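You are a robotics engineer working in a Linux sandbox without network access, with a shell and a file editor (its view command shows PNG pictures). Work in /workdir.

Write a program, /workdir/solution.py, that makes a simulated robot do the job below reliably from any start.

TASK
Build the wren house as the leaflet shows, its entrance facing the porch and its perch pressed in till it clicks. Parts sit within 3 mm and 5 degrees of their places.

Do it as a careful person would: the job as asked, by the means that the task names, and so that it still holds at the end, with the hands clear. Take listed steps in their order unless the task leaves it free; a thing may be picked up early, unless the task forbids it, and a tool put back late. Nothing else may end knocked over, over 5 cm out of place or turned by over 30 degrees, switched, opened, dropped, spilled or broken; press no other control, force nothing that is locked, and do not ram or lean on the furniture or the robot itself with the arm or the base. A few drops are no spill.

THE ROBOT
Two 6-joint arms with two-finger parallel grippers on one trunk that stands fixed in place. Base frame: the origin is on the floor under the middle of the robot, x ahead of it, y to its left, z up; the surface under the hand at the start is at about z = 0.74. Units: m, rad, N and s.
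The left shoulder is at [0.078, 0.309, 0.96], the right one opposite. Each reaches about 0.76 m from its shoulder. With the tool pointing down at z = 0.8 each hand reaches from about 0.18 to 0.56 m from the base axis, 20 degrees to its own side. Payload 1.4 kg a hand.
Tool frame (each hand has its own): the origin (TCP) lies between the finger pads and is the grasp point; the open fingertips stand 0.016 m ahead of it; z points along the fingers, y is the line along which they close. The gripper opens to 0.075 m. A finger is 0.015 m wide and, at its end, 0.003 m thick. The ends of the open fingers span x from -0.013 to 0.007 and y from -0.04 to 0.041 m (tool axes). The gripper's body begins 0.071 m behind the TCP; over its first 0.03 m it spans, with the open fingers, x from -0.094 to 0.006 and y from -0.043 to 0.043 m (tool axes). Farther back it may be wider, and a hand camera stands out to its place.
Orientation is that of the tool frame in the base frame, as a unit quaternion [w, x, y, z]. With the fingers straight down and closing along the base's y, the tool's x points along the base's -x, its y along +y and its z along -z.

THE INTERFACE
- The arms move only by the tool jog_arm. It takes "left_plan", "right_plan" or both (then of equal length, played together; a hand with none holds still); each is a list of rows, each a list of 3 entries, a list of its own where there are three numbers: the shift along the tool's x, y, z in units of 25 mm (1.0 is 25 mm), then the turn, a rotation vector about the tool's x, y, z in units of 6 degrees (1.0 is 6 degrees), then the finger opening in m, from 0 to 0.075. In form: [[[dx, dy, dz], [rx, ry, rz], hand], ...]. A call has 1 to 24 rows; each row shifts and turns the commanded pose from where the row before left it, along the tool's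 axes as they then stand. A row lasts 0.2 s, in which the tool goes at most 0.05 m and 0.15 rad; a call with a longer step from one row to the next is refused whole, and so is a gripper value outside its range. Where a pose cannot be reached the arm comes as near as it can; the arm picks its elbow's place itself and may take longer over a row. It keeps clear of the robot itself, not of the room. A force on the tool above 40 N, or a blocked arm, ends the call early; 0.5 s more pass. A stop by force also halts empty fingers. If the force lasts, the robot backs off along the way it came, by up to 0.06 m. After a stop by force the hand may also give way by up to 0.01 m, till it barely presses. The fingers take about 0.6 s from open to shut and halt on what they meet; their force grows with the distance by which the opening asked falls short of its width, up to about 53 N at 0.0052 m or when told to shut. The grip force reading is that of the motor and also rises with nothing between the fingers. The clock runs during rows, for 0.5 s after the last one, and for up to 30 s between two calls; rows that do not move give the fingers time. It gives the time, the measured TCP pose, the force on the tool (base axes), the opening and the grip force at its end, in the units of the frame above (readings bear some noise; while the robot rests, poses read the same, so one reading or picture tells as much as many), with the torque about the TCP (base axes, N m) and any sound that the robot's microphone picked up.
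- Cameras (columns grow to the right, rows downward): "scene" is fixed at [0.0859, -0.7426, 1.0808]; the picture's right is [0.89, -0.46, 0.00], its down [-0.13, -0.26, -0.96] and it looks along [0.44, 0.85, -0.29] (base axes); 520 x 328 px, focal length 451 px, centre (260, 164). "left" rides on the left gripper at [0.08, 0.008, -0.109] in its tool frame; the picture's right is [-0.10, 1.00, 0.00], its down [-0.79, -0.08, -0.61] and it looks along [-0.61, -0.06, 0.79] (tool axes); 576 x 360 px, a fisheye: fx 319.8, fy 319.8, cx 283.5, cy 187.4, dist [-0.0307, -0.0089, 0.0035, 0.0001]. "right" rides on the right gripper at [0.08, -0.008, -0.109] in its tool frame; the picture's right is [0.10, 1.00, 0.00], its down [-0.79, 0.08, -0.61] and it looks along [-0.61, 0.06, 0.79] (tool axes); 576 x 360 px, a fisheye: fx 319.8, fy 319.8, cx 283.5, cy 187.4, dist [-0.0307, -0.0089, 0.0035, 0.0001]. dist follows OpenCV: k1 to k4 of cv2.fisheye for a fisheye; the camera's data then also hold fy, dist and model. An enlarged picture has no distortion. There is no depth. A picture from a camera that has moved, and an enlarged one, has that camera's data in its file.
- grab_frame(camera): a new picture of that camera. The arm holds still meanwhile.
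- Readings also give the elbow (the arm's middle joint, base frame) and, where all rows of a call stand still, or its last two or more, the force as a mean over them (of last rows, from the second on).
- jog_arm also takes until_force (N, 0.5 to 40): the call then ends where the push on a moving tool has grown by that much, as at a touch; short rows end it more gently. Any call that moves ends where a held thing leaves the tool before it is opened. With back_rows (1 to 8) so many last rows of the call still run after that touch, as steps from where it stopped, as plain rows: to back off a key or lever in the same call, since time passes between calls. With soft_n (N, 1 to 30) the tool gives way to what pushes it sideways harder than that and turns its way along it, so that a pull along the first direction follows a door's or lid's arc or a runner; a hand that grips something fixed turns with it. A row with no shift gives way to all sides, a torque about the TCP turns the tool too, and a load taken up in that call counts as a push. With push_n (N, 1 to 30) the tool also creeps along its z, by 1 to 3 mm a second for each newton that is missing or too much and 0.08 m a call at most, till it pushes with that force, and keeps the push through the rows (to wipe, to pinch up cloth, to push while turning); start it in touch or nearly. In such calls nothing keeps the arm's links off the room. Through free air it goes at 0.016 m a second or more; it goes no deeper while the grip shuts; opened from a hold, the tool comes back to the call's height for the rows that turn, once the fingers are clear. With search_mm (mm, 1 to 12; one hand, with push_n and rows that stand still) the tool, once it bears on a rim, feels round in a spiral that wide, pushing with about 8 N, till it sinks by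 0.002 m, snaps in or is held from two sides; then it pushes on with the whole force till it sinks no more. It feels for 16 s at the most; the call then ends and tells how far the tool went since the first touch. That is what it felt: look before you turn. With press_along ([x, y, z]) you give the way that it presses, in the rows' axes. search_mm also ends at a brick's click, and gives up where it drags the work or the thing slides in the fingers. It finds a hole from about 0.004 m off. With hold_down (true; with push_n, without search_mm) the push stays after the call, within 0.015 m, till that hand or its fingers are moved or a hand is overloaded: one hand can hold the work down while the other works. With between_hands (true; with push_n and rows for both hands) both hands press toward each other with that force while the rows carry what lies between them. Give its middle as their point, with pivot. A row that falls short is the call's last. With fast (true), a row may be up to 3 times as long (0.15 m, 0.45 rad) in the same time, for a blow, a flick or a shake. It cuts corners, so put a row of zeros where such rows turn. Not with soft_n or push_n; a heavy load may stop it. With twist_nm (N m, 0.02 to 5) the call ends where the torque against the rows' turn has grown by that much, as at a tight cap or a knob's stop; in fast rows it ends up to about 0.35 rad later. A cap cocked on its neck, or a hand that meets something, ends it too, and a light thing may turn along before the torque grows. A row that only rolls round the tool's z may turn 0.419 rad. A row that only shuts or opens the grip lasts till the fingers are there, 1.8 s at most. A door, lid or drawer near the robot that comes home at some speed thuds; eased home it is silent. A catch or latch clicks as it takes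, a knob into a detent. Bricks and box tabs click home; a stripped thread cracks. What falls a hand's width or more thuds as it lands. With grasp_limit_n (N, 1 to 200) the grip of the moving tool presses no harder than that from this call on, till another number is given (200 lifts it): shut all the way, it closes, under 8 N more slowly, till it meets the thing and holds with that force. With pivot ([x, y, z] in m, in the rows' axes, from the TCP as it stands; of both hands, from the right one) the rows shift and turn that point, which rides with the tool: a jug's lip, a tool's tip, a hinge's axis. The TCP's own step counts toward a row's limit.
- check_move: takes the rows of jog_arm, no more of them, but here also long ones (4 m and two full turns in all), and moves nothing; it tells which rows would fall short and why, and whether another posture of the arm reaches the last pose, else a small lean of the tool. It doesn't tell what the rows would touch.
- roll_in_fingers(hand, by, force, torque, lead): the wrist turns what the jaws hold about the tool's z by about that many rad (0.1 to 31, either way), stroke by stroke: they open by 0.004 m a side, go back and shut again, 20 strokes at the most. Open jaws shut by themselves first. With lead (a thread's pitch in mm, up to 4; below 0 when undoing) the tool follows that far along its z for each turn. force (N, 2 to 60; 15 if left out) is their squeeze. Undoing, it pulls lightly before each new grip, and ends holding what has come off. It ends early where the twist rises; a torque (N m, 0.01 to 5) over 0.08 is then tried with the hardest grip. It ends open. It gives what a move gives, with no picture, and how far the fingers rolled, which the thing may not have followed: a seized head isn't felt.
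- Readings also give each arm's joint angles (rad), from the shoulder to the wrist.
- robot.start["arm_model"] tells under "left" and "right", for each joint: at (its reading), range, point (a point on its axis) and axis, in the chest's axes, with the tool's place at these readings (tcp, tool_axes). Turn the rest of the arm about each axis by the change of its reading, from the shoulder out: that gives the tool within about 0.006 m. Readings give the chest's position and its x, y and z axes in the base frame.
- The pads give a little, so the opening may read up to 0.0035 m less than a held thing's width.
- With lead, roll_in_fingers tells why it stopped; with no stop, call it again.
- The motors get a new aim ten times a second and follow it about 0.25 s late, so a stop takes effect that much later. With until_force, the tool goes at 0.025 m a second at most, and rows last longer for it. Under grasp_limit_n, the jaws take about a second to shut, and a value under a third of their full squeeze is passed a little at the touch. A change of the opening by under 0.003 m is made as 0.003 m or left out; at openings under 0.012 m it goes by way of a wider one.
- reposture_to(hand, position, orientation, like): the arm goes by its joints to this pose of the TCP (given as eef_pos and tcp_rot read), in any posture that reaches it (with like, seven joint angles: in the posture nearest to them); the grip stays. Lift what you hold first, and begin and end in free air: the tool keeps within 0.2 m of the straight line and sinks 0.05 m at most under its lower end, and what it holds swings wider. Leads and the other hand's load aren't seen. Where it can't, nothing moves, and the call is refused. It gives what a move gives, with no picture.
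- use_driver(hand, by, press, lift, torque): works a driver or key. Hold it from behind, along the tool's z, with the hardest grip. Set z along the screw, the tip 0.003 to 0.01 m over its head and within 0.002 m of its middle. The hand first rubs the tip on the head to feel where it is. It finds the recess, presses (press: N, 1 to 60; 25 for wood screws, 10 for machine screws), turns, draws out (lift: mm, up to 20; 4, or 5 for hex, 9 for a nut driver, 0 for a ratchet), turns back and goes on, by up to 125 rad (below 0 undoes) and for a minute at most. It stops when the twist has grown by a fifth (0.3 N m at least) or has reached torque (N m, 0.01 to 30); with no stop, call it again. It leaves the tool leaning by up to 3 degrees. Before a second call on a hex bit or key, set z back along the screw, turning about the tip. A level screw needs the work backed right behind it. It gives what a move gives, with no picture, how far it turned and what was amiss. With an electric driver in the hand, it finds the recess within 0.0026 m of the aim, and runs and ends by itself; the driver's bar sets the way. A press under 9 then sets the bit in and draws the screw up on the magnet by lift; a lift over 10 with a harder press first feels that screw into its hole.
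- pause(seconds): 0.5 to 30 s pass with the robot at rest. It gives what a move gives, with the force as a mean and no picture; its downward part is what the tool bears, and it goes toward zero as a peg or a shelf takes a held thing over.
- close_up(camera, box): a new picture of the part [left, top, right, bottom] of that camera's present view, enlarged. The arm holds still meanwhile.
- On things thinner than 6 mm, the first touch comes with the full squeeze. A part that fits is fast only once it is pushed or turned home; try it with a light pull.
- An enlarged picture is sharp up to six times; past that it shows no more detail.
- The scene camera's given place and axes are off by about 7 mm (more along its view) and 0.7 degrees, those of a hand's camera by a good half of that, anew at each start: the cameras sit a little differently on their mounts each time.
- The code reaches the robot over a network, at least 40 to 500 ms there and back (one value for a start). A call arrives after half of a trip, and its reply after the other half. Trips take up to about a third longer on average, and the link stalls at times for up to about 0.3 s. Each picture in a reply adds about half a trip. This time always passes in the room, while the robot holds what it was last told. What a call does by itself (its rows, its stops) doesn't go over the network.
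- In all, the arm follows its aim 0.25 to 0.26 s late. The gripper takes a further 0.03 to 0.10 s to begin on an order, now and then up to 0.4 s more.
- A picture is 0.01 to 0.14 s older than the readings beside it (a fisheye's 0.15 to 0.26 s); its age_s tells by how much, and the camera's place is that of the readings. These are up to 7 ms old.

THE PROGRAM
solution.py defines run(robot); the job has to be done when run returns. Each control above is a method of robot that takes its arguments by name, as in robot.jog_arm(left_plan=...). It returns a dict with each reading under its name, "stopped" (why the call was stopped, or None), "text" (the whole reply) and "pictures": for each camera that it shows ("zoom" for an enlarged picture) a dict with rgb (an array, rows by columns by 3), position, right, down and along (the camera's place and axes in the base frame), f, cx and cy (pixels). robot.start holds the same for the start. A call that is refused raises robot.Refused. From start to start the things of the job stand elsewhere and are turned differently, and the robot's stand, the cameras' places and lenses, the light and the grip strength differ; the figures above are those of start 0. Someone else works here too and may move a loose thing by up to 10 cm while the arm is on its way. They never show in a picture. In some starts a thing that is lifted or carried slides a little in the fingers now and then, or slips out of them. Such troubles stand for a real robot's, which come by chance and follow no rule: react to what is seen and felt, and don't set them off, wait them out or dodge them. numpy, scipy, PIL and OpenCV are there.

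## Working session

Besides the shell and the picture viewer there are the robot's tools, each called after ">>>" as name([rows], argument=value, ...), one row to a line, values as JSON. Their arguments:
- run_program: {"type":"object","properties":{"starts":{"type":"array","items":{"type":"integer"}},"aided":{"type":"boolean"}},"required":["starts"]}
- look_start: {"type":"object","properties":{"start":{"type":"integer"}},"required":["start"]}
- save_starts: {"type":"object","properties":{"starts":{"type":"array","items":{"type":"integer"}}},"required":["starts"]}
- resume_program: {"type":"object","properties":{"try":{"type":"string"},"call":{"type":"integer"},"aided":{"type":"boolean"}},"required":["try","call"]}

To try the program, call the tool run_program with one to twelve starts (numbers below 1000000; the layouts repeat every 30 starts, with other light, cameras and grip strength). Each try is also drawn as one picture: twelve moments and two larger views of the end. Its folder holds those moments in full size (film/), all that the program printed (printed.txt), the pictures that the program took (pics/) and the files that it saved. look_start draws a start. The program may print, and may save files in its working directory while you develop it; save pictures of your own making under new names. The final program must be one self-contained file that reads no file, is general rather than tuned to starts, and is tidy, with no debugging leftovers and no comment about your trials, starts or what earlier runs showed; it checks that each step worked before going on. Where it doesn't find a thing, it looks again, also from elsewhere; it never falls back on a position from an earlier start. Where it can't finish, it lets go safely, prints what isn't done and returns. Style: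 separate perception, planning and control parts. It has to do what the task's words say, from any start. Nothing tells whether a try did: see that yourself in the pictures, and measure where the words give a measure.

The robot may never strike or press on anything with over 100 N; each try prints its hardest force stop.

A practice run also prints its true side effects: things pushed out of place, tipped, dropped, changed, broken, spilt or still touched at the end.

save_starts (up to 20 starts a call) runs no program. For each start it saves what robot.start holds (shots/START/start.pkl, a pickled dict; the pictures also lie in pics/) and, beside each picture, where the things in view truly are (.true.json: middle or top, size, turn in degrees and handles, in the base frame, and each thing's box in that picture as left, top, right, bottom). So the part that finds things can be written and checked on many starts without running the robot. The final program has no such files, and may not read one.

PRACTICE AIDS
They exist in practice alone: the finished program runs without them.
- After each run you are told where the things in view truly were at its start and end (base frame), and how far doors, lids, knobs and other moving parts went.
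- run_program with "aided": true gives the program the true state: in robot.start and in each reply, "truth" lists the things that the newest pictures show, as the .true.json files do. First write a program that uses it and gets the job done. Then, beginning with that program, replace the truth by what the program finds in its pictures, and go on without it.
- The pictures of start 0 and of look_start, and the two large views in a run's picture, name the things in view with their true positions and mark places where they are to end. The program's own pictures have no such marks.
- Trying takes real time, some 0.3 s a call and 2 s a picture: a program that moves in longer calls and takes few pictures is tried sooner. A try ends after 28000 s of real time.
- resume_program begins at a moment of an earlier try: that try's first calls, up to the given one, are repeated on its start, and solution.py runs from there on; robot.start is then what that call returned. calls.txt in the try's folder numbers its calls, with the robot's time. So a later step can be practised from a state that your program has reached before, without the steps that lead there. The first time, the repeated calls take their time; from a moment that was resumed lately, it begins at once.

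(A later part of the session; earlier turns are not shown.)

```bash
cd /workdir/src; cat d_scene.py
```

```text
from c_vision import *
from e_reach import *

# ======================================================================================================================
# Perception: where the things and the hands truly are
# ======================================================================================================================


SLIPS = [shift(z=11 + slid) @ turn("y", turned) @ shift(z=-11) for slid in (0, 8) for turned in (-10, 10, -24, 24)]


class Thing:
    """A thing of the job. local is its pose in the frame of what it is on: None, another thing, or a hand's name.

    A missing thing is no longer at that pose, or has not been found yet; a fallen one may lie in any way.
    """

    def __init__(self, shape, on=None, local=None):
        self.shape, self.on, self.local, self.rows = shape, on, local, None
        self.missing, self.fallen = local is None, False

    @property
    def held(self):
        return self.on in HANDS


class Scene:
    """One Kalman filter for the errors of both arms' readings and for the poses of the things.

    An arm's error has five parts: joint offsets, sag under the arm's weight, a small wander that is forgotten as
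    the arm moves on, a shift of its base, and a twist of its tool.
    """

    OFFSET, SAG, WANDER, BASE, TOOL = slice(0, 6), slice(6, 12), slice(12, 18), slice(18, 21), slice(21, 27)
    USUAL_SAG = np.radians([0, 0.1, 0.15, 1.0, 1.0, 0])
    ARM_DOUBT = np.r_[np.radians([1.5, 1.5, 1.5, 2.5, 2.5, 2.5]), np.radians([0, 0.15, 0.2, 0.6, 0.6, 0]),
                      np.radians([0.06, 0.06, 0.08, 0.15, 0.15, 0.15]), np.array([2, 2, 4]) * MM,
                      np.array([1.5, 1.5, 1.5]) * MM, np.radians([0.4, 0.4, 0.4])]
    SIGHT_DOUBT = doubt(0.15, 0.08)
    SURPRISE = 40.0

    def __init__(self, arms, mounts, lenses):
        self.arms, self.mounts, self.lenses = arms, dict(mounts), lenses
        self.house, self.rack, self.tray, self.leaflet = (Thing(shape) for shape in (FLOOR, RACK, TRAY, LEAFLET))
        self.parts = [Thing(shape, self.rack, slot) for shape, slot in RACK_SLOTS]
        self.parts += [Thing(shape) for shape in (PANEL, PANEL, BEAM, PERCH)]
        self.things = [self.house, self.rack, self.tray, self.leaflet] + self.parts
        self.things += [Thing(BLOCK, self.tray, BLOCK_SPOT), Thing(BORDER, self.tray, SAME)]
        size = len(self.ARM_DOUBT)
        self.arm_rows = {hand: np.arange(size) + k * size for k, hand in enumerate(HANDS)}
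        for k, thing in enumerate(self.things):
            thing.rows = np.arange(6) + 2 * size + 6 * k
        self.covariance = np.diag(np.r_[self.ARM_DOUBT, self.ARM_DOUBT, np.ones(6 * len(self.things))] ** 2)
        self.errors = {hand: np.zeros(size) for hand in HANDS}
        for errors in self.errors.values():
            errors[self.SAG] = self.USUAL_SAG
        self.q, self.gap = {}, {}

    # ---- the arms

    def bias(self, hand, q):
        e = self.errors[hand]
        return e[self.OFFSET] + e[self.WANDER] + e[self.SAG] * self.arms[hand].sag(q)

    def tool(self, hand, q=None):
        """The true pose of a tool when its joints read q."""
        q, e = self.q[hand] if q is None else q, self.errors[hand]
        return pose(None, e[self.BASE]) @ self.arms[hand].forward(q + self.bias(hand, q)) @ twist(e[self.TOOL])

    def posture(self, hand, tools):
        e = self.errors[hand]
        return self.arms[hand].inverse(pose(None, -e[self.BASE]) @ tools @ inv(twist(e[self.TOOL])))

    def angles(self, hand, tools):
        """The readings at which a tool truly has these poses."""
        true = self.posture(hand, tools)[0]
        return true - self.bias(hand, true - self.bias(hand, true))

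    def margin(self, hand, tools):
        """About how many degrees these poses of a tool leave to the ends of its arm's joints."""
        arm, (true, bend) = self.arms[hand], self.posture(hand, tools)
        read = true - self.bias(hand, Kinematics.WORKING)
        return np.degrees(np.min([arm.margin(read), arm.margin(true) + 0.03, bend], axis=0))

    def arm_moved(self, hand, q):
        if hand in self.q:
            kept = np.exp(-np.linalg.norm(q - self.q[hand]) / 0.4)
            rows = self.arm_rows[hand][self.WANDER]
            self.errors[hand][self.WANDER] *= kept
            self.covariance[rows] *= kept
            self.covariance[:, rows] *= kept
            self.covariance[rows, rows] += (1 - kept ** 2) * self.ARM_DOUBT[self.WANDER] ** 2
        self.q[hand] = q

    def _tool_slopes(self, hand):
        """How the twist of a tool changes with each of its arm's errors."""
        q, arm = self.q[hand], self.arms[hand]
        true = q + self.bias(hand, q)
        T = arm.forward(true)
        joints = np.array([twist_of(D) for D in inv(T) @ arm.forward(true + 1e-6 * np.eye(6))]).T / 1e-6
        return np.c_[joints, joints * arm.sag(q), joints, np.r_[T[:3, :3].T, np.zeros((3, 3))], np.eye(6)]

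    def place_views(self, views):
        for view in views:
            view.tool = self.tool(view.hand, view.q)
            view.camera = view.tool @ self.mounts[view.hand]

    def find_fingers(self, view):
        """Measures how a camera sits on its hand from a picture of the open fingers; tells whether that worked."""
        group, given = [(view.fingers, SAME)], inv(self.mounts[view.hand])
        view.camera, view.tool = SAME, None
        fit = Fit([view], group, align_by_colour(view, group, given, 5.5), doubt(8, 0.4), reach=24, prior=given)
        if fit.share > 0.75:
            self.mounts[view.hand] = inv(fit.pose)
        return fit.share > 0.75

    # ---- the things

    def where(self, thing):
        if thing.on is None or thing.local is None:
            return thing.local
        frame = self.tool(thing.on) if thing.held else self.where(thing.on)
        return None if frame is None else frame @ thing.local

    def load(self, hand):
        return next((thing for thing in self.things if thing.on == hand), None)

    def root(self, thing):
        return thing.on if isinstance(thing.on, Thing) else thing

    def group(self, thing):
        return [(thing.shape, SAME)] + [(other.shape, other.local) for other in self.things if other.on is thing]

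    def bodies(self, *but):
        """(shape, pose) of all things whose place is known, but for these and what is on them."""
        found = [(thing.shape, self.where(thing)) for thing in self.things
                 if not any(other is thing or other is thing.on for other in but if other is not None)]
        return [(shape, T) for shape, T in found if T is not None]

    def put(self, thing, on, T, covariance):
        """Gives a thing a new pose T in the base frame and forgets how it was tied to other estimates."""
        thing.on, thing.local, thing.missing = on, SAME, False
        thing.local = inv(self.where(thing)) @ T
        self.covariance[thing.rows] = 0
        self.covariance[:, thing.rows] = 0
        self.covariance[np.ix_(thing.rows, thing.rows)] = covariance

    def attach(self, part, place):
        part.on, part.local = self.house, place

    def lose(self, thing):
        if thing.local is not None:
            self.put(thing, None, self.where(thing), doubt(50, 30))
        thing.missing = True

    def drop(self, thing):
        """A thing has fallen out of a hand; till it is found it is taken to lie straight below."""
        T = self.where(thing)
        fall = apply(T, thing.shape.skin)[:, 2].min() - self.support(T[:3, 3]) * MM
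        self.put(thing, None, pose(None, (0, 0, -max(fall, 0))) @ T, doubt(50, 30))
        thing.missing = thing.fallen = True

    def grasp(self, thing, hand, grip):
        """The fingers have shut on a thing, with the tool near the pose grip in its frame, and squared it between them."""
        off = twist_of(inv(self.tool(hand)) @ self.where(thing) @ grip) * [1, 0, 1, 0, 1, 0]
        self.put(thing, hand, self.tool(hand) @ twist(off) @ inv(grip), np.zeros((6, 6)))
        self.loosen_load(hand, 1.2, 0.7)
        thing.fallen = False

    def loosen_house(self, mm):
        """Allows for the house's having been pushed by about so many mm."""
        self.covariance[np.ix_(self.house.rows, self.house.rows)] += doubt((mm, mm, 0), (0, 0, mm / 2))

    def loosen_load(self, hand, mm, across=0.1):
        """Allows for a load's having slid and turned between the pads by about so many mm, and a little across them."""
        load = self.load(hand)
        C = carry_over(load.local)
        self.covariance[np.ix_(load.rows, load.rows)] += C @ doubt((mm, across, mm), (across, 1.7 * mm, across)) @ C.T

    def _sight_slopes(self, hand, thing):
        """How a thing's twist, as a hand's camera sees it, changes with each number in the filter."""
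        H = np.zeros((6, len(self.covariance)))
        H[:, thing.rows] = np.eye(6)
        T = self.where(thing)
        for arm, sign in ((hand, -1), (thing.on, 1)):
            if arm in HANDS:
                H[:, self.arm_rows[arm]] += sign * carry_over(inv(self.tool(arm)) @ T) @ self._tool_slopes(arm)
        return H

    def sight_doubt(self, hand, thing):
        H = self._sight_slopes(hand, thing)
        return H @ self.covariance @ H.T + self.SIGHT_DOUBT

    def _weigh(self, hand, thing, fit):
        """The twist from a thing's expected pose to its likeliest one after a fit, and how surprising that is."""
        stiffness = np.linalg.inv(self.sight_doubt(hand, thing))
        seen = twist_of(inv(self.where(thing)) @ fit.pose)
        x = np.linalg.solve(stiffness + fit.information, fit.information @ seen + fit.pull)
        return x, x @ stiffness @ x + (x - seen) @ fit.information @ (x - seen) - 2 * fit.pull @ (x - seen)

    def _update(self, hand, thing, fit):
        H, stiffness = self._sight_slopes(hand, thing), np.linalg.inv(self.sight_doubt(hand, thing))
        gain = self.covariance @ H.T @ stiffness
        change = gain @ self._weigh(hand, thing, fit)[0]
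        self.covariance -= gain @ (np.linalg.inv(stiffness) - np.linalg.inv(stiffness + fit.information)) @ gain.T
        self.covariance = (self.covariance + self.covariance.T) / 2
        for arm in HANDS:
            self.errors[arm] += change[self.arm_rows[arm]]
        for other in self.things:
            if other.local is not None and self.root(other) is other:
                other.local = other.local @ twist(change[other.rows])

    def _accept(self, hand, thing, fit):
        """Takes a fit into the filter: as the thing where it was, else as lying elsewhere, else as at any angle."""
        if not thing.missing and self._weigh(hand, thing, fit)[1] < self.SURPRISE:
            return self._update(hand, thing, fit)
        T = None if thing.held else self.resting_pose(thing, fit.pose)
        if T is not None:
            self.put(thing, None, T, level_doubt(T, (30, 30, 0.3), (0.15, 0.15, 15)))
        if T is None or self._weigh(hand, thing, fit)[1] > self.SURPRISE:
            self.put(thing, thing.on, fit.pose, doubt(10, 6))
        self._update(hand, thing, fit)

    def support(self, point):
        """The height in mm of what lies under a point: the house's floor, the tray, the rack or the bench."""
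        for thing in (self.house, self.tray, self.rack):
            if thing.local is not None and not thing.held:
                local = apply(inv(thing.local), np.r_[point[:2], thing.local[2, 3]])
                tops = [c[:, 2].max() for c in thing.shape.corners if ((local > c.min(0)) & (local < c.max(0)))[:2].all()]
                if tops:
                    return BENCH + (RESTS[thing.shape][0][2, 3] + max(tops)) / MM
        return TRAY_TOP if self.tray.local is None else BENCH

    def free_places(self, shape):
        taken = [part.local[:3, 3] for part in self.parts if part.on is self.house and part.shape is shape]
        return [place for place in PLACES[shape] if not any(np.allclose(place[:3, 3], spot) for spot in taken)]

    def sockets(self, thing):
        """The poses in which a part could sit in the rack, in its block or in the house."""
        if thing not in self.parts:
            return []
        filled = [part.local for part in self.parts if part.on is self.rack]
        sockets = [(self.house, place) for place in self.free_places(thing.shape)]
        sockets += [(self.rack, slot) for shape, slot in RACK_SLOTS if shape is thing.shape and not any(slot is T for T in filled)]
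        sockets += [(self.tray, BLOCK_SPOT @ IN_BLOCK)] * (thing.shape is PERCH)
        return [self.where(base) @ T for base, T in sockets if not base.missing]

    def resting_pose(self, thing, T):
        """The pose near T in which a thing would sit in a socket or lie squarely on what is under it, if there is one."""
        for socket in self.sockets(thing):
            if max(apart(socket, T)) < 5:
                return socket
        for rest in RESTS[thing.shape]:
            up = T[:3, :3] @ rest[2, :3]
            if thing.shape is PERCH:
                up = np.cross(T[:3, 0], np.cross((0, 0, 1), T[:3, 0]))
            if up[2] > np.cos(np.radians(10)):
                height = self.support(apply(T, thing.shape.middle)) if thing in self.parts else BENCH
                return pose(rot(np.cross(up, [0, 0, 1])) @ T[:3, :3], np.r_[T[:2, 3], rest[2, 3] + height * MM])
        return None

    def _fit(self, views, thing, guess, covariance):
        lever = thing.shape.radius * np.sqrt(np.trace(covariance[3:, 3:]))
        pixels = np.sqrt(np.trace(covariance[:3, :3]) + lever ** 2) * views[0].f[0] / np.linalg.norm(
            apply(guess, thing.shape.middle) - views[0].camera[:3, 3])
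        return Fit(views, self.group(thing), guess, covariance, self.blinds(views[0].hand, thing), np.clip(2 * pixels, 7, 24))

    def blinds(self, hand, thing):
        """The bodies that may hide a thing from a hand's camera, but for that hand itself."""
        other = OTHER[hand]
        tool, (_, joints, axes) = self.tool(other), self.arms[other].links(self.q[other] + self.bias(other, self.q[other]))
        return self.bodies(thing) + [(hand_shape(round(self.gap[other], 3)), tool), (WRIST, tool), (FOREARM, pose(axes[1], joints[2]))]

    def promise(self, hand, tool, part):
        """The information on a part's pose against the house that a hand's camera would give from a tool pose."""
        lens = self.lenses[hand]
        lens.tool, lens.camera, lens.fingers = tool, tool @ self.mounts[hand], hand_shape(round(self.gap[hand], 3))
        of_part, of_house = (np.linalg.inv(Outline(lens, self.group(thing), self.where(thing), self.blinds(hand, thing)).promise()
                                           + np.linalg.inv(doubt(20, 20))) for thing in (part, self.house))
        C = carry_over(inv(self.where(self.house)) @ self.where(part))
        return np.linalg.inv(of_part + C @ of_house @ C.T + self.SIGHT_DOUBT)

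    def _begin(self, views):
        self.arm_moved(views[0].hand, views[0].q)
        self.place_views(views)

    def sight(self, views, thing, twins=False):
        """Measures a thing near where it is expected, in views from one camera pose. Gives the fit, or None.

        A held board that is seen edge-on would fit in many poses, so such a view may only refine the expected one.
        """
        thing = self.root(thing)
        if thing.missing:
            return None
        self._begin(views)
        hand, expected = views[0].hand, self.where(thing)
        slack = doubt(1.5, 1) if thing.held else level_doubt(expected, (2, 2, 0.3), (0.2, 0.2, 1.5))
        covariance = self.sight_doubt(hand, thing) + slack
        eye = unit(apply(inv(expected), views[0].camera[:3, 3]) - thing.shape.middle)
        edge_on = thing.held and thing.shape in BOARDS and abs(eye[1]) < 0.15
        guesses = [expected] + (twin_poses(thing.shape, expected) if twins else [])
        fit = best_fit(self._fit(views, thing, guess, covariance) for guess in guesses)
        if fit.share < 0.75 and not edge_on:
            guesses = [align_by_colour(views[0], self.group(thing), expected, 12, self.blinds(hand, thing))]
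            guesses += [self.tool(thing.on) @ slip @ thing.local for slip in SLIPS if thing.held and fit.share < 0.6]
            other = best_fit(self._fit(views, thing, guess, covariance + doubt(3, 3)) for guess in guesses)
            fit = best_fit([fit, other]) if other.share > fit.share + 0.1 else fit
        vague = np.trace(covariance[:3, :3]) > (6 * MM) ** 2 and not thing.held
        oddness = 1 if vague else np.clip(self._weigh(hand, thing, fit)[1] / 15 - 1, 0, 1)
        if fit.share < 0.45 + oddness * (0.15 if fit.count > 150 else 0.3) or fit.count < 25 + 20 * oddness:
            return None
        if edge_on and (oddness > 0 or apart(expected, fit.pose)[0] > 6):
            return None
        self._accept(hand, thing, fit)
        return fit

    def lookalikes(self, thing):
        """The bodies that could be taken for a thing by their colour."""
        colours = ("wood", "orange") if thing.shape is PERCH else (self.group(thing)[-1 if thing is self.rack else 0][0].main_colour,)
        return [(shape, T) for shape, T in self.bodies(thing) if shape.main_colour in colours or shape is LEAFLET]

    def _lying(self, view, thing, rests, tilt):
        """The best good fit of a thing anywhere in a view, lying in one of these ways or tilted by about so many
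        degrees from it; or None."""
        group, known = self.group(thing), self.lookalikes(thing)
        anchor, S = group[-1] if thing is self.rack else group[0]
        step, rated, masked = anchor.radius / 10, [], view.covered(known)
        for rest in rests:
            rest = shift(z=BENCH if thing in (self.house, self.rack) else TRAY_TOP - 3) @ rest
            middle = apply(rest @ S, anchor.middle)
            spots = coloured_spots(view, anchor.main_colour, middle[2], step, masked)
            if anchor is PERCH:
                spots = spots[cdist(spots, [near.local[:2, 3] for near in (thing, self.tray) if near.local is not None]).min(1) < 0.25]
            if len(spots) > 12:
                headings = np.arange(0, 180 if thing.shape in (FLOOR, PANEL, BEAM) and abs(rest[2, 2]) > 0.99 else 360, 12)
                rated += rate_poses([view], group, pose(None, -middle * [1, 1, 0]) @ rest, spots, headings, step,
                                    [body for body in known if body[0] is not BORDER])
        fits = [self._fit([view], thing, T, level_doubt(T, (1.5 * step / MM, 1.5 * step / MM, 4 + tilt), (tilt, tilt, 8)))
                for T in likeliest(rated, step, min((6 if anchor is PERCH else 3) * len(rests), 14))]
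        fit = best_fit(fit for fit in fits if view.filling(anchor, fit.pose @ S, masked) > 0.35)
        if fit is None or fit.share < 0.4:
            return None
        fit = best_fit([fit] + [self._fit([view], thing, T, level_doubt(T, 6, (tilt, tilt, 4))) for T in twin_poses(thing.shape, fit.pose)])
        contour = (~Outline(view, group, fit.pose, whole=True).crease).sum()
        if fit.share < 0.65 or fit.count < 0.45 * contour:
            return None
        return self._ring_side(view, thing, fit) if thing.shape is ENTRANCE else fit

    def _ring_side(self, view, gable, fit):
        """Of a fit of the entrance gable and its half turn, the one with the brass ring on the right face; None if the
        view does not show that."""
        eye = unit(apply(inv(fit.pose), view.camera[:3, 3]) - RING)
        ring = apply(fit.pose, RING + spin(1, np.arange(24) * np.pi / 12) @ np.array([17.5, 6 * np.sign(eye[1]), 0]) * MM)
        ring = ring[view.shows(ring, self.blinds(view.hand, gable))]
        if abs(eye[1]) < 0.3 or len(ring) < 8:
            return None
        bare = sample(view.likeness("red"), view.project(apply(inv(view.camera), ring))[None]).mean() > 0.4
        return fit if bare == (eye[1] > 0) else self._fit([view], gable, fit.pose @ HALF_TURN[1], doubt(2, 1.5))

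    def _seated(self, view, thing, socket):
        """The fit of a part in one of its sockets, if that is a good one; else None.

        The perch is hard to tell from its block, but the block shows a dark hole without it.
        """
        fit = self._fit([view], thing, socket, doubt(2, 1.5))
        if thing.shape is not PERCH or socket[2, 0] > -0.9:
            return fit if fit.share > 0.75 and fit.count > 40 else None
        top = apply(socket, np.mgrid[0:1, -12:13:3, -12:13:3].reshape(3, -1).T * MM)
        light = sample(view.rgb, view.project(apply(inv(view.camera), top))[None])[0].max(1)
        return fit if view.shows(top, self.bodies(thing)).all() and light.min() > 0.4 * np.median(light) and fit.share > 0.5 else None

    def search(self, views, thing, sockets=()):
        """Looks for a thing in each of the views: in these sockets, then all over. Gives the best fit, or None."""
        self.place_views(views)
        ways = [(RESTS[thing.shape], 2), (leanings(thing.shape), 12)] if thing.fallen else [(RESTS[thing.shape][:1], 2)]
        fit = (best_fit(self._seated(view, thing, socket) for view in views for socket in sockets)
               or best_fit(self._lying(view, thing, *way) for view in views for way in ways))
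        if fit is not None:
            self._begin([fit.outlines[0].view])
            self._accept(fit.outlines[0].view.hand, thing, fit)
        return fit

    def search_wide(self, views, thing, middle, spread, headings, step):
        """Looks for the tray or the leaflet round a spot, in views from several poses, none of which may show all of it."""
        self.place_views(views)
        spots = middle + np.mgrid[-spread:spread:step, -spread:spread:step].reshape(2, -1).T
        rated = rate_poses(views, [(thing.shape, SAME)], shift(z=BENCH) @ RESTS[thing.shape][0], spots,
                           range(*headings, 6), step, self.bodies(thing))
        fits = [Fit(views, self.group(thing), G, level_doubt(G, (15, 15, 1), (0.3, 0.3, 5)), self.bodies(thing), reach=24)
                for T in likeliest(rated, step, 3) for G in [T] + twin_poses(thing.shape, T)]
        fit = max(fits, key=lambda f: f.count, default=None)
        if fit is None or fit.share < 0.3 or fit.count < 30:
            return None
        self.put(thing, None, fit.pose, level_doubt(fit.pose, (3, 3, 0.5), (0.2, 0.2, 1)))
        return fit

    def take_stock(self, views):
        """Finds all the things in views from several poses: first those that show how the arms err."""
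        present, roof = dict(self.q), [part for part in self.parts if part.shape in (PANEL, BEAM)]
        left, right = ([view for view in views if view.hand == hand] for hand in HANDS)

        def measure(thing, first):
            fit = self.search(first, thing) if thing.missing else None
            for view in first + [view for view in views if view not in first]:
                if fit is None or view is not fit.outlines[0].view:
                    self.sight([view], thing)

        measure(self.house, right + left)
        measure(self.rack, left)
        for part in roof:
            measure(part, right)
        spots = [part.local[:2, 3] for part in roof if not part.missing]
        if spots and self.tray.missing:
            self.search_wide(right, self.tray, np.mean(spots, axis=0), 0.12, (0, 180), 0.012)
        if self.leaflet.missing:
            self.search_wide(views, self.leaflet, np.array([0.66, 0.05]), 0.26, (-120, -59), 0.02)
        if not self.tray.missing:
            measure(self.tray, right)
            perch = self.parts[-1]
            if perch.missing:
                self.search(right, perch, self.sockets(perch)[-1:])
        for hand, q in present.items():
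            self.arm_moved(hand, q)


def best_fit(fits):
    return max((fit for fit in fits if fit is not None), key=lambda fit: fit.merit, default=None)


def level_doubt(T, mm, degrees):
    """doubt, with the figures given along the base's axes, for a thing at T."""
    turned = np.kron(np.eye(2), T[:3, :3].T)
    return turned @ doubt(mm, degrees) @ turned.T


def twin_poses(shape, T):
    """The poses in which a lying shape looks much, but not quite, as at T."""
    if shape is WALL:
        return [T @ shift(z=45) @ turn("y", a) @ shift(z=-45) for a in (90, 180, 270)]
    middle = pose(None, shape.middle)
    turns = {FLOOR: (90, 180, 270), PANEL: (180,), PERCH: (180,), TRAY: (180,)}.get(shape, ()) * int(abs(T[2, 0]) < 0.9)
    return [T @ middle @ turn("z", a) @ inv(middle) for a in turns]
```

```bash
cd /workdir/src; cat e_reach.py g_control.py
```

```text
from b_parts import *

# ======================================================================================================================
# Planning: what an arm can reach and what it would touch
# ======================================================================================================================


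class Kinematics:
    """One arm (a yaw, three pitches, a swing and a roll) in closed form, for arrays of poses or of angles."""

    JOINTS = [0, 1, 3, 4, 5, 6]
    SQUARE = np.array([0, 0, np.pi / 2, np.pi / 2, np.pi / 2, 0])
    WORKING = np.array([0, 0.7, 1.3, 1.0, np.pi / 2, 0])
    SOFTNESS = np.radians([0.3, 0.33, 0.38, 5.6, 5.6, 5.6])  # per N m

    def __init__(self, start, hand):
        model = start["arm_model"][hand]
        at, points, axes = (np.array(model[key])[self.JOINTS] for key in ("at", "point", "axis"))
        self.lo, self.hi = np.array(model["range"])[self.JOINTS].T
        T = pose(None, start["chest position"])
        for i, change in enumerate(self.SQUARE - at):
            R = rot(unit(axes[i]) * change)
            T, points[i], axes[i] = T @ pose(R, points[i] - R @ points[i]), apply(T, points[i]), T[:3, :3] @ axes[i]
        self.sign = np.sign([axes[0, 2], 1, 1, 1, -axes[4, 0], -axes[5, 2]])
        self.base = np.array([points[0, 0], points[0, 1], points[1, 2]])
        self.offset = points[1, 0] - points[0, 0]
        self.upper = points[2, 2] - points[1, 2]
        self.fore = (points[3] - points[2]) * [1, 0, 1]
        self.drop = points[3, 2] - points[4, 2]
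        self.tcp = DOWN[:3, :3] @ (apply(T, model["tcp"]) - [points[5, 0], points[5, 1], points[4, 2]]) * [1, 0, 1]

    def links(self, q):
        """The tool's pose; the places of the shoulder, the elbow and the two wrist joints; the links' axes."""
        a = (np.asarray(q) - self.SQUARE) * self.sign
        yaw = spin(2, a[..., 0])
        axes = [yaw @ spin(1, a[..., 1:k].sum(-1)) for k in (2, 3, 4)]
        points = [self.base + self.offset * yaw[..., 0]]
        for R, link in zip(axes, ([0, 0, self.upper], self.fore, [0, 0, -self.drop])):
            points.append(points[-1] + R @ np.asarray(link, float))
        T = np.zeros(a.shape[:-1] + (4, 4))
        T[..., :3, :3] = axes[2] @ spin(0, -a[..., 4]) @ spin(2, -a[..., 5]) @ DOWN[:3, :3]
        T[..., :3, 3], T[..., 3, 3] = points[-1] + T[..., :3, :3] @ self.tcp, 1
        return T, points, axes

    def forward(self, q):
        return self.links(q)[0]

    def inverse(self, T):
        """The joint angles, and how far the elbow is from straight: below 0 where the pose is out of reach."""
        wrist = T[..., :3, 3] - T[..., :3, :3] @ self.tcp - self.base
        yaw = np.arctan2(wrist[..., 1], wrist[..., 0])
        R = spin(2, -yaw) @ T[..., :3, :3] @ DOWN[:3, :3]
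        pitch = np.arctan2(R[..., 0, 2], R[..., 2, 2])
        swing = np.arcsin(np.clip(R[..., 1, 2], -1, 1))
        roll = -np.arctan2(R[..., 1, 0], R[..., 1, 1])
        r = np.hypot(wrist[..., 0], wrist[..., 1]) - self.offset + self.drop * np.sin(pitch)
        z = wrist[..., 2] + self.drop * np.cos(pitch)
        fore = np.linalg.norm(self.fore)
        bend = (r * r + z * z - self.upper ** 2 - fore ** 2) / (2 * self.upper * fore)
        elbow = np.arccos(np.clip(bend, -1, 1))
        shoulder = np.arctan2(r, z) - np.arctan2(fore * np.sin(elbow), self.upper + fore * np.cos(elbow))
        elbow = elbow - np.arctan2(self.fore[0], self.fore[2])
        q = np.stack([yaw, shoulder, elbow, pitch - shoulder - elbow, swing, roll], -1) * self.sign + self.SQUARE
        return q, 2 * (1 - bend)

    def margin(self, q):
        return np.minimum(q - self.lo, self.hi - q).min(-1)

    def sag(self, q):
        """The torques (N m) of the arm's own weight on its joints, roughly."""
        T, points, axes = self.links(q)
        weights = [(9.8, 1, (points[0] + points[1]) / 2), (10.8, 2, (points[1] + 2 * points[2]) / 3),
                   (3.9, 3, points[3]), (6.9, 4, T[..., :3, 3] + T[..., :3, :3] @ [-0.04, 0, -0.1])]
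        hinges = [axes[0][..., 1]] * 3 + [-axes[2][..., 0]]
        torques = np.zeros(np.shape(q))
        for joint, (hinge, point) in enumerate(zip(hinges, points), 1):
            for weight, last, centre in weights:
                if joint <= last:
                    lever = centre - point
                    torques[..., joint] += weight * (lever[..., 0] * hinge[..., 1] - lever[..., 1] * hinge[..., 0])
        return torques * self.sign

    def give(self, q, point, force):
        """The offsets of the joints' commands with which a point, given in the tool's frame, pushes with that force."""
        places = apply(self.forward(q + 1e-6 * np.eye(7, 6)), [point])[:, 0]
        return self.SOFTNESS * ((places[:6] - places[6]) @ force) / 1e-6

    def spheres(self, q):
        """Centres and radii of spheres round the links from the shoulder to the wrist."""
        _, (shoulder, elbow, knuckle, wrist), (_, fore, drop) = self.links(q)
        centres = [shoulder + (elbow - shoulder) * s for s in (0, 0.25, 0.5, 0.75, 1)]
        centres += [knuckle - fore[..., 0] * s for s in (0.24, 0.18, 0.12, 0.06, 0)]
        centres += [wrist + drop[..., 0] * s for s in (0, 0.065)]
        return np.stack(centres, -2), np.array([50] * 6 + [42] * 4 + [40, 48]) * MM


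def hand_spheres():
    """Spheres round the hand: centres with the fingers shut, radii with room to spare, and their finger's side."""
    rows = []
    for side in (-1, 1):
        for z in (16, 12, 6, -2, -12, -24, -36, -48, -61):
            back, thick = (np.interp(-z, -FINGER[:, 0], FINGER[:, k]) for k in (1, 2))
            spare = np.interp(-z, (-6, 60), (1.2, 4))
            for x in np.linspace(back, 6, 2 + int((6 - back) / (10 + 3 * spare))):
                rows += [(x, side * (spare - 1.2), z, spare, side), (x, side * thick, z, spare, side)]
    rows += [(x, y, -83, 17, 0) for x in (-86, -58, -30, -2) for y in (-38, 0, 38)]
    rows += [(-44, 0, -125, 38, 0), (0, 0, -112, 12, 0), (25, 0, -112, 12, 0), (50, 0, -112, 13, 0), (82, 0, -112, 25, 0)]
    rows = np.array(rows, float)
    return rows[:, :3] * MM, rows[:, 3] * MM, rows[:, 4]


HAND_CENTRES, HAND_RADII, HAND_SIDES = hand_spheres()


def hand_centres(tools, gaps):
    opened = np.multiply.outer(np.broadcast_to(gaps, len(tools)) / 2, np.outer(HAND_SIDES, (0, 1, 0)))
    return apply(tools, HAND_CENTRES + opened)


def clearance(centres, radii, bodies, cap=0.02):
    """For each row of spheres, its least distance to the bodies, a list of (shape, pose), up to cap."""
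    radii = np.broadcast_to(radii, centres.shape[1])
    least = np.full(len(centres), cap)
    lo, hi = (centres - radii[:, None]).min(1) - cap, (centres + radii[:, None]).max(1) + cap
    for shape, T in bodies:
        corners = apply(T, np.vstack(shape.corners))
        near = np.flatnonzero(((lo < corners.max(0)) & (hi > corners.min(0))).all(1))
        local = apply(inv(T), centres[near])
        outside = np.linalg.norm(local - np.clip(local, shape.lo, shape.hi), axis=2)
        row, column = np.nonzero(outside < radii + cap)
        if len(row):
            inside = np.min([(local[row, column] @ p[:, :3].T + p[:, 3]).max(1) for p in shape.solids], axis=0)
            distance = np.where(outside[row, column] > 0, np.maximum(inside, outside[row, column]), inside)
            np.minimum.at(least, near[row], distance - radii[column])
    return least


class Grips:
    """The ways to take a part: the tool's poses in its frame, the widths held, the openings before, and costs.
    Those that cost RESCUE or more are meant for a part that has fallen."""

    RESCUE = 6.0

    def __init__(self, shape, rows):
        tools, widths, openings, costs = (np.array(column) for column in zip(*rows))
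        keep = (clearance(hand_centres(tools, (widths + 3) * MM), HAND_RADII, [(shape, SAME)]) > 0) | (shape is FLOOR)
        self.tools, self.widths, self.openings, self.costs = tools[keep], widths[keep] * MM, openings[keep] * MM, costs[keep]


def pinches(x, y, tip, headings, tilts, width, opening, cost=0.0, rest=SAME, best=0):
    """Rows for Grips with the tool from above a thing that lies as rest does, its pads at x, y and its lowest point
    at the height tip. A tilt raises the camera's side, and costs the more the farther it is from the best one."""
    rows = []
    for heading, tilt in product(headings, tilts):
        T = turn("z", heading) @ DOWN @ turn("y", tilt)
        ends = apply(T, np.array([(6, 0, 16), (-5, 0, 16), (-8.5, 0, 12)]) * MM)
        T[:3, 3] = np.array([x, y, tip]) * MM - np.r_[apply(T, (0, 0, 0.011))[:2], ends[:, 2].min()]
        rows.append((inv(rest) @ T, width, opening, cost + 0.3 * ((tilt - best) / 40) ** 2))
    return rows


def rim_pinches(shape, upright, angles, headings, width):
    """Rows for Grips on the faces of a flat part, from these sides of it; upright puts its faces toward +y and -y."""
    rows = []
    for angle, x in product(angles, (-25, 0, 25)):
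        rest = turn("y", angle) @ upright
        top = apply(rest, np.vstack(shape.corners))[:, 2].max() / MM
        rows += pinches(x, 0, top - 20, headings, (-45, -15, 20), width, 30, Grips.RESCUE + abs(x) / 60, rest)
    return rows


def board_grips(shape):
    """By the faces; a gable also by its top peg; when lying flat, by that peg or by the ends of the tab."""
    sides = (0, 180) if shape is ENTRANCE else (0,)
    spots = [(0, 66), (-24, 66), (24, 66)] if shape is WALL else [(0, 99), (-24, 93), (24, 93), (-42, 72), (42, 72)]
    rows = [row for x, tip in spots for row in pinches(x, 0, tip, sides, range(-60, 46, 15), 10, 34, abs(x) / 60)]
    rows += rim_pinches(shape, shift(z=-45), (90, 180, 270), sides, 10)
    tab = 40 if shape is WALL else 56
    ends = [(-8.5, tab, 0.0), (-11.5, tab, 0.5)]
    if shape is not WALL:
        rows += pinches(0, 0, RIDGE + 1.6, np.add(sides, 90), (-35, -25, -15), 6, 26, 1.2)
        ends += [(RIDGE + 8.5, 6, 0.5)]
    for side, (z, width, cost) in product(sides, ends):
        for tip, more in ((1.6, 0), (4, 1.5)):
            rows += pinches(0, -z, tip, (90, -90), range(-45, 46, 15), width, min(width + 16, 75), Grips.RESCUE + cost + more,
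                            RESTS[shape][0] @ turn("z", side))
    return rows


def grip_table():
    tilts, along, across = (-45, -35, -25, -12, 0, 12, 24, 34), (0, 180), (90, -90)
    panel = [row for x in (-22, -4, 8) for row in pinches(x, 0, 10.3, along, tilts, 14, 34, abs(x) / 80)]
    panel += pinches(-9, 0, 10.3, across, tilts[:-1], 60, 75, 0.5)
    panel += rim_pinches(PANEL, turn("x", 90) @ shift(z=-4), (0, 90, 180, 270), along, 8)
    beam = [row for y in (-25, 0, 25) for row in pinches(0, y, 9, [90], tilts, 46, 64, abs(y) / 80)]
    for y, (tip, width) in product((-45, 45), ((1.6, 46), (10, 19))):
        beam += pinches(0, y, tip, [90], tilts, width, width + 18, Grips.RESCUE, RESTS[BEAM][1])
    perch = pinches(-17, 0, -4.4, [180], (26, 32, 37, 45, 52), 12, 26, best=35)
    for x, opening, cost in ((-17, 26, 0.3), (-7, 20, 0.8), (-29, 20, 0.8)):
        perch += pinches(x, 0, -4.4, along, (-40, -20, 0), 12, opening, cost)
    perch += pinches(-13.5, 0, -4.4, across, (-35, -20, 0), 45, 56, 1)
    floor = []
    for x, y, headings, width in ((-65.25, 0, across, 19.5), (65.25, 0, across, 19.5), (0, 62.75, along, 14.5), (0, -77.75, along, 44.5)):
        floor += pinches(x, y, -12, headings, (-35, -20, 0), width, width + 7.5, width / 300, best=35)
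    table = {PANEL: panel, BEAM: beam, PERCH: perch, FLOOR: floor, **{shape: board_grips(shape) for shape in BOARDS}}
    return {shape: Grips(shape, rows) for shape, rows in table.items()}


def finished_house(*but):
    """(shape, pose) of the floor and of all that goes on it but for these shapes, in the floor's frame."""
    return [(FLOOR, SAME)] + [(shape, place) for shape in PLACES if shape not in but for place in PLACES[shape]]


def backing_poses():
    """Tool poses, in the floor's frame, with the shut fingers just behind the plain gable, opposite the perch."""
    tools = np.array([shift(0, 57, PERCH_HEIGHT) @ turn("z", swing) @ turn("x", 90 + slant) @ turn("z", roll) @ shift(z=-16)
                      for swing in (-50, -25, 0, 25, 50) for slant in (20, 32, 44, 56) for roll in range(0, 360, 30)])
    back = shift(y=5) @ tools
    ground = [(WORKTOP, shift(-500, 0, -BENCH - 18))]
    return tools[clearance(hand_centres(back, 0.0), HAND_RADII, finished_house() + ground) > 0]


GRIPS, BACKINGS = grip_table(), backing_poses()
from f_plan import *

# ======================================================================================================================
# Control: the arms, the fingers and the cameras
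# ======================================================================================================================

OPEN, SHUT = 0.075, 0.0
FINGER_BOX = [118, 60, 458, 330]
FINGERTIPS = np.array([(0, -15, 16), (0, 15, 16)]) * MM


def read_pose(reply, hand):
    w, x, y, z = reply[hand + "_tcp_rot"]
    return pose(Rotation.from_quat([x, y, z, w]).as_matrix(), reply[hand + "_eef_pos"])


class Drive:
    """The lost motion in an arm's joints: friction holds a motor back from its command, and play a link from its
    motor, whose angle is read."""

    FRICTION = np.radians([0.05, 0.17, 0.08, 0.23, 0.3, 0.22])
    PLAY = np.radians([0.15, 0.04, 0.01, 0.01, 0.04, 0.03])

    def __init__(self, reading):
        self.reading, self.drag, self.slack = reading, np.zeros(6), np.zeros(6)

    @property
    def angles(self):
        return self.reading - self.slack

    def steps(self, path):
        """The steps of the command that take the links along a path of angles."""
        steps, lost = np.diff(np.vstack([self.angles, path]), axis=0), self.drag + self.slack
        for step in steps:
            more = (np.sign(step) * (self.FRICTION + self.PLAY) - lost) * np.minimum(np.abs(step) / np.radians(0.04), 1)
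            lost += more
            step += more
        return steps

    def note(self, reading, steps=()):
        """Takes in a reading and the steps that the command has made since the last one."""
        motions = np.zeros((len(steps) + 1, 6))
        for motion, step in zip(motions, steps):
            drag = np.clip(self.drag + step, -self.FRICTION, self.FRICTION)
            motion[:], self.drag = step - (drag - self.drag), drag
        surplus, shares = reading - self.reading - motions.sum(0), np.abs(motions) + 1e-9
        for motion in motions + surplus * shares / shares.sum(0):
            self.slack = np.clip(self.slack + motion, -self.PLAY, self.PLAY)
        self.reading, self.drag = reading, np.clip(self.drag - surplus / 2, -self.FRICTION, self.FRICTION)


class Control:
    """Talks to the robot and passes its readings on to the scene. The poses that it is given are true ones."""

    def __init__(self, robot):
        self.robot, start = robot, robot.start
        self.mounts = {hand: inv(read_pose(start, hand)) @ camera_of(start["pictures"][hand]) for hand in HANDS}
        lenses = {hand: View(start["pictures"][hand], (0, 0), hand, None, OPEN) for hand in HANDS}
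        self.scene = Scene({hand: Kinematics(start, hand) for hand in HANDS}, self.mounts, lenses)
        self.first_pictures = {hand: [start["pictures"][hand]] for hand in HANDS}
        self.casts, self.clicked = {}, False
        self.openings = {hand: float(np.clip(start[hand + "_finger_gap"], SHUT, OPEN)) for hand in HANDS}
        self.drives = {hand: Drive(self.scene.arms[hand].inverse(read_pose(start, hand))[0]) for hand in HANDS}
        self._note(start, {})

    def _note(self, reply, steps):
        self.reply = reply
        self._listen(reply)
        for hand, drive in self.drives.items():
            drive.note(self.scene.arms[hand].inverse(read_pose(reply, hand))[0], steps.get(hand, ()))
            if reply.get("stopped"):
                drive.drag[:] = 0
            self.scene.arm_moved(hand, drive.angles)
            self.scene.gap[hand] = max(reply[hand + "_finger_gap"], 0.0)

    def _listen(self, reply):
        self.clicked = self.clicked or bool(re.search("heard:.*(snap|click)", reply.get("text", "")))

    def jog(self, commands, **options):
        """One call, which takes the command of each hand named from the first of its joint angles through the others."""
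        plans = {}
        for hand, angles in commands.items():
            tools = self.scene.arms[hand].forward(angles)
            twists = np.array([twist_of(step) for step in inv(tools[:-1]) @ tools[1:]]).round(7)
            plans[hand + "_plan"] = [[(x[:3] / 0.025).tolist(), (x[3:] / np.radians(6)).tolist(), self.openings[hand]] for x in twists]
        try:
            reply = self.robot.jog_arm(**plans, **options)
        except self.robot.Refused as refusal:
            raise Setback(f"a move was refused: {refusal}")
        self._note(reply, {} if reply["stopped"] else {hand: np.diff(angles, axis=0) for hand, angles in commands.items()})
        self._check_loads()
        return not reply["stopped"]

    def _play(self, hand, path, **options):
        """Takes an arm along a path of joint angles, one set for each row; tells whether it ran through."""
        drive = self.drives[hand]
        steps = drive.steps(path)
        return all(self.jog({hand: np.cumsum(np.vstack([drive.reading, steps[first:first + 24]]), axis=0)}, **options)
                   for first in range(0, len(steps), 24))

    def _check_loads(self):
        for hand in HANDS:
            load = self.scene.load(hand)
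            if load is not None and self.openings[hand] == SHUT and self.scene.gap[hand] < 0.003:
                self.scene.drop(load)
                raise Setback(f"the {load.shape.name} slipped out of the fingers")

    def follow(self, hand, way):
        """Goes along a route, easing into and out of each of its legs."""
        arm, path = self.scene.arms[hand], []
        longest = np.array([0.03 if self.scene.load(hand) else 0.04, 0.13])
        for a, b in zip(way, way[1:]):
            tools = arm.forward(np.linspace(a, b, 13))
            steps = np.array([twist_of(step) for step in inv(tools[:-1]) @ tools[1:]]).reshape(-1, 2, 3)
            rows = 12 * (np.linalg.norm(steps, axis=2) / longest).max()
            count = np.arange(1, int(np.ceil(rows)) + 3)
            shares = np.minimum(np.minimum(count, count[::-1]), 3)
            path += list(a + np.cumsum(shares)[:, None] / shares.sum() * (b - a))
        if not self._play(hand, path + path[-1:]):
            raise Setback(f"the {hand} arm was stopped on its way: {self.reply['stopped']}")

    def line(self, hand, tools, step):
        """Joint readings on straight lines through these poses of a tool, at most step apart."""
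        now = self.scene.tool(hand)
        poses = []
        for T in tools:
            poses += list(between(now, T, int(max(travel(now, T) / step, apart(now, T)[1] / 6)) + 1))
            now = T
        if self.scene.margin(hand, np.array(poses)).min() < 0.3:
            raise Setback("a straight move is out of reach")
        return self.scene.angles(hand, np.array(poses))

    def move(self, hand, *tools, step=0.012, **options):
        """Goes straight to one pose after another; tells whether nothing stopped it."""
        path = list(self.line(hand, tools, step))
        return self._play(hand, path + path[-1:], **options)

    def settle(self, hand, tool, miss, tolerance):
        """Goes straight to a pose and corrects till miss() is within the tolerance, or nearly so after some tries,
        or till the hand bears on something."""
        for count in range(10):
            if not self.move(hand, tool) or "out of reach" in self.reply["text"]:
                raise Setback(f"the {hand} hand does not get to where it should")
            if miss() < tolerance * (1 + count ** 2 / 30) or (count and np.linalg.norm(self.reply[hand + "_force"]) > 6):
                break

    def fingers(self, hand, opening):
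        opening = float(min(opening, OPEN))
        if opening != self.openings[hand]:
            self.openings[hand] = opening
            self._play(hand, [self.scene.q[hand]])

    def box_round(self, hand, points):
        """The part of a hand's picture that shows these points, or None if that is most of it."""
        lens = self.scene.lenses[hand]
        pixels = lens.project(apply(inv(self.scene.tool(hand) @ self.scene.mounts[hand]), points))
        half = np.maximum((pixels.max(0) - pixels.min(0)).max() / 2 + 30, 90)
        if 2 * half > lens.size[1] - 20:
            return None
        middle = np.clip((pixels.max(0) + pixels.min(0)) / 2, half, lens.size - half)
        return [int(v) for v in np.r_[middle - half, middle + half]]

    def look(self, hand, box=None):
        """A view from a hand's camera, whole or of that box."""
        reply = self.robot.grab_frame(camera=hand) if box is None else self.robot.close_up(camera=hand, box=box)
        self._listen(reply)
        picture = reply["pictures"][hand if box is None else "zoom"]
        if len(self.first_pictures[hand]) < 4:
            self.first_pictures[hand].append(picture)
            self.casts[hand] = colour_cast(self.first_pictures[hand])
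        self.drives[hand].note(self.scene.arms[hand].inverse(camera_of(picture) @ inv(self.mounts[hand]))[0])
        self.scene.arm_moved(hand, self.drives[hand].angles)
        return View(picture, self.casts[hand], hand, self.scene.q[hand], self.scene.gap[hand])


class Squeeze:
    """Hands that push by the softness of their joints, each at a point of its tool's frame and in a direction."""

    def __init__(self, control, pushes):
        self.control, self.scene, self.pushes = control, control.scene, pushes
        self.starts = {hand: self.scene.tool(hand) for hand in pushes}
        self.commands = {hand: self.scene.q[hand] for hand in pushes}

    def _jog(self, commands):
        self.commands.update({hand: angles[-1] for hand, angles in commands.items()})
        if not self.control.jog(commands):
            self.commands = {hand: self.scene.q[hand] for hand in self.pushes}
            if not self.control.clicked:
                raise Setback(f"a push was stopped: {self.control.reply['stopped']}")

    def ground(self, hand):
        """How far a hand has gone in its direction."""
        point, direction = self.pushes[hand]
        return (apply(self.scene.tool(hand), point) - apply(self.starts[hand], point)) @ direction

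    def to(self, newtons):
        """Goes smoothly over to this force. A soft hand strays sideways as it gains ground, so each is led back to the
        line that it began on."""
        commands = {}
        for hand, (point, direction) in self.pushes.items():
            rest = self.scene.angles(hand, pose(None, self.ground(hand) * direction) @ self.starts[hand])
            command = rest + self.scene.arms[hand].give(rest, point, newtons * direction)
            commands[hand] = self.commands[hand] + np.outer([0, 0.25, 0.5, 0.75, 1, 1], command - self.commands[hand])
        self._jog(commands)

    def stir(self, hand, offsets):
        """Keeps up the force while one hand is led through these offsets, which begin and end with none."""
        angles = self.scene.angles(hand, np.array([pose(None, offset) @ self.scene.tool(hand) for offset in offsets]))
        angles += self.commands[hand] - angles[0]
        for first in range(0, len(angles) - 1, 24):
            self._jog({hand: angles[first:first + 25]})
```

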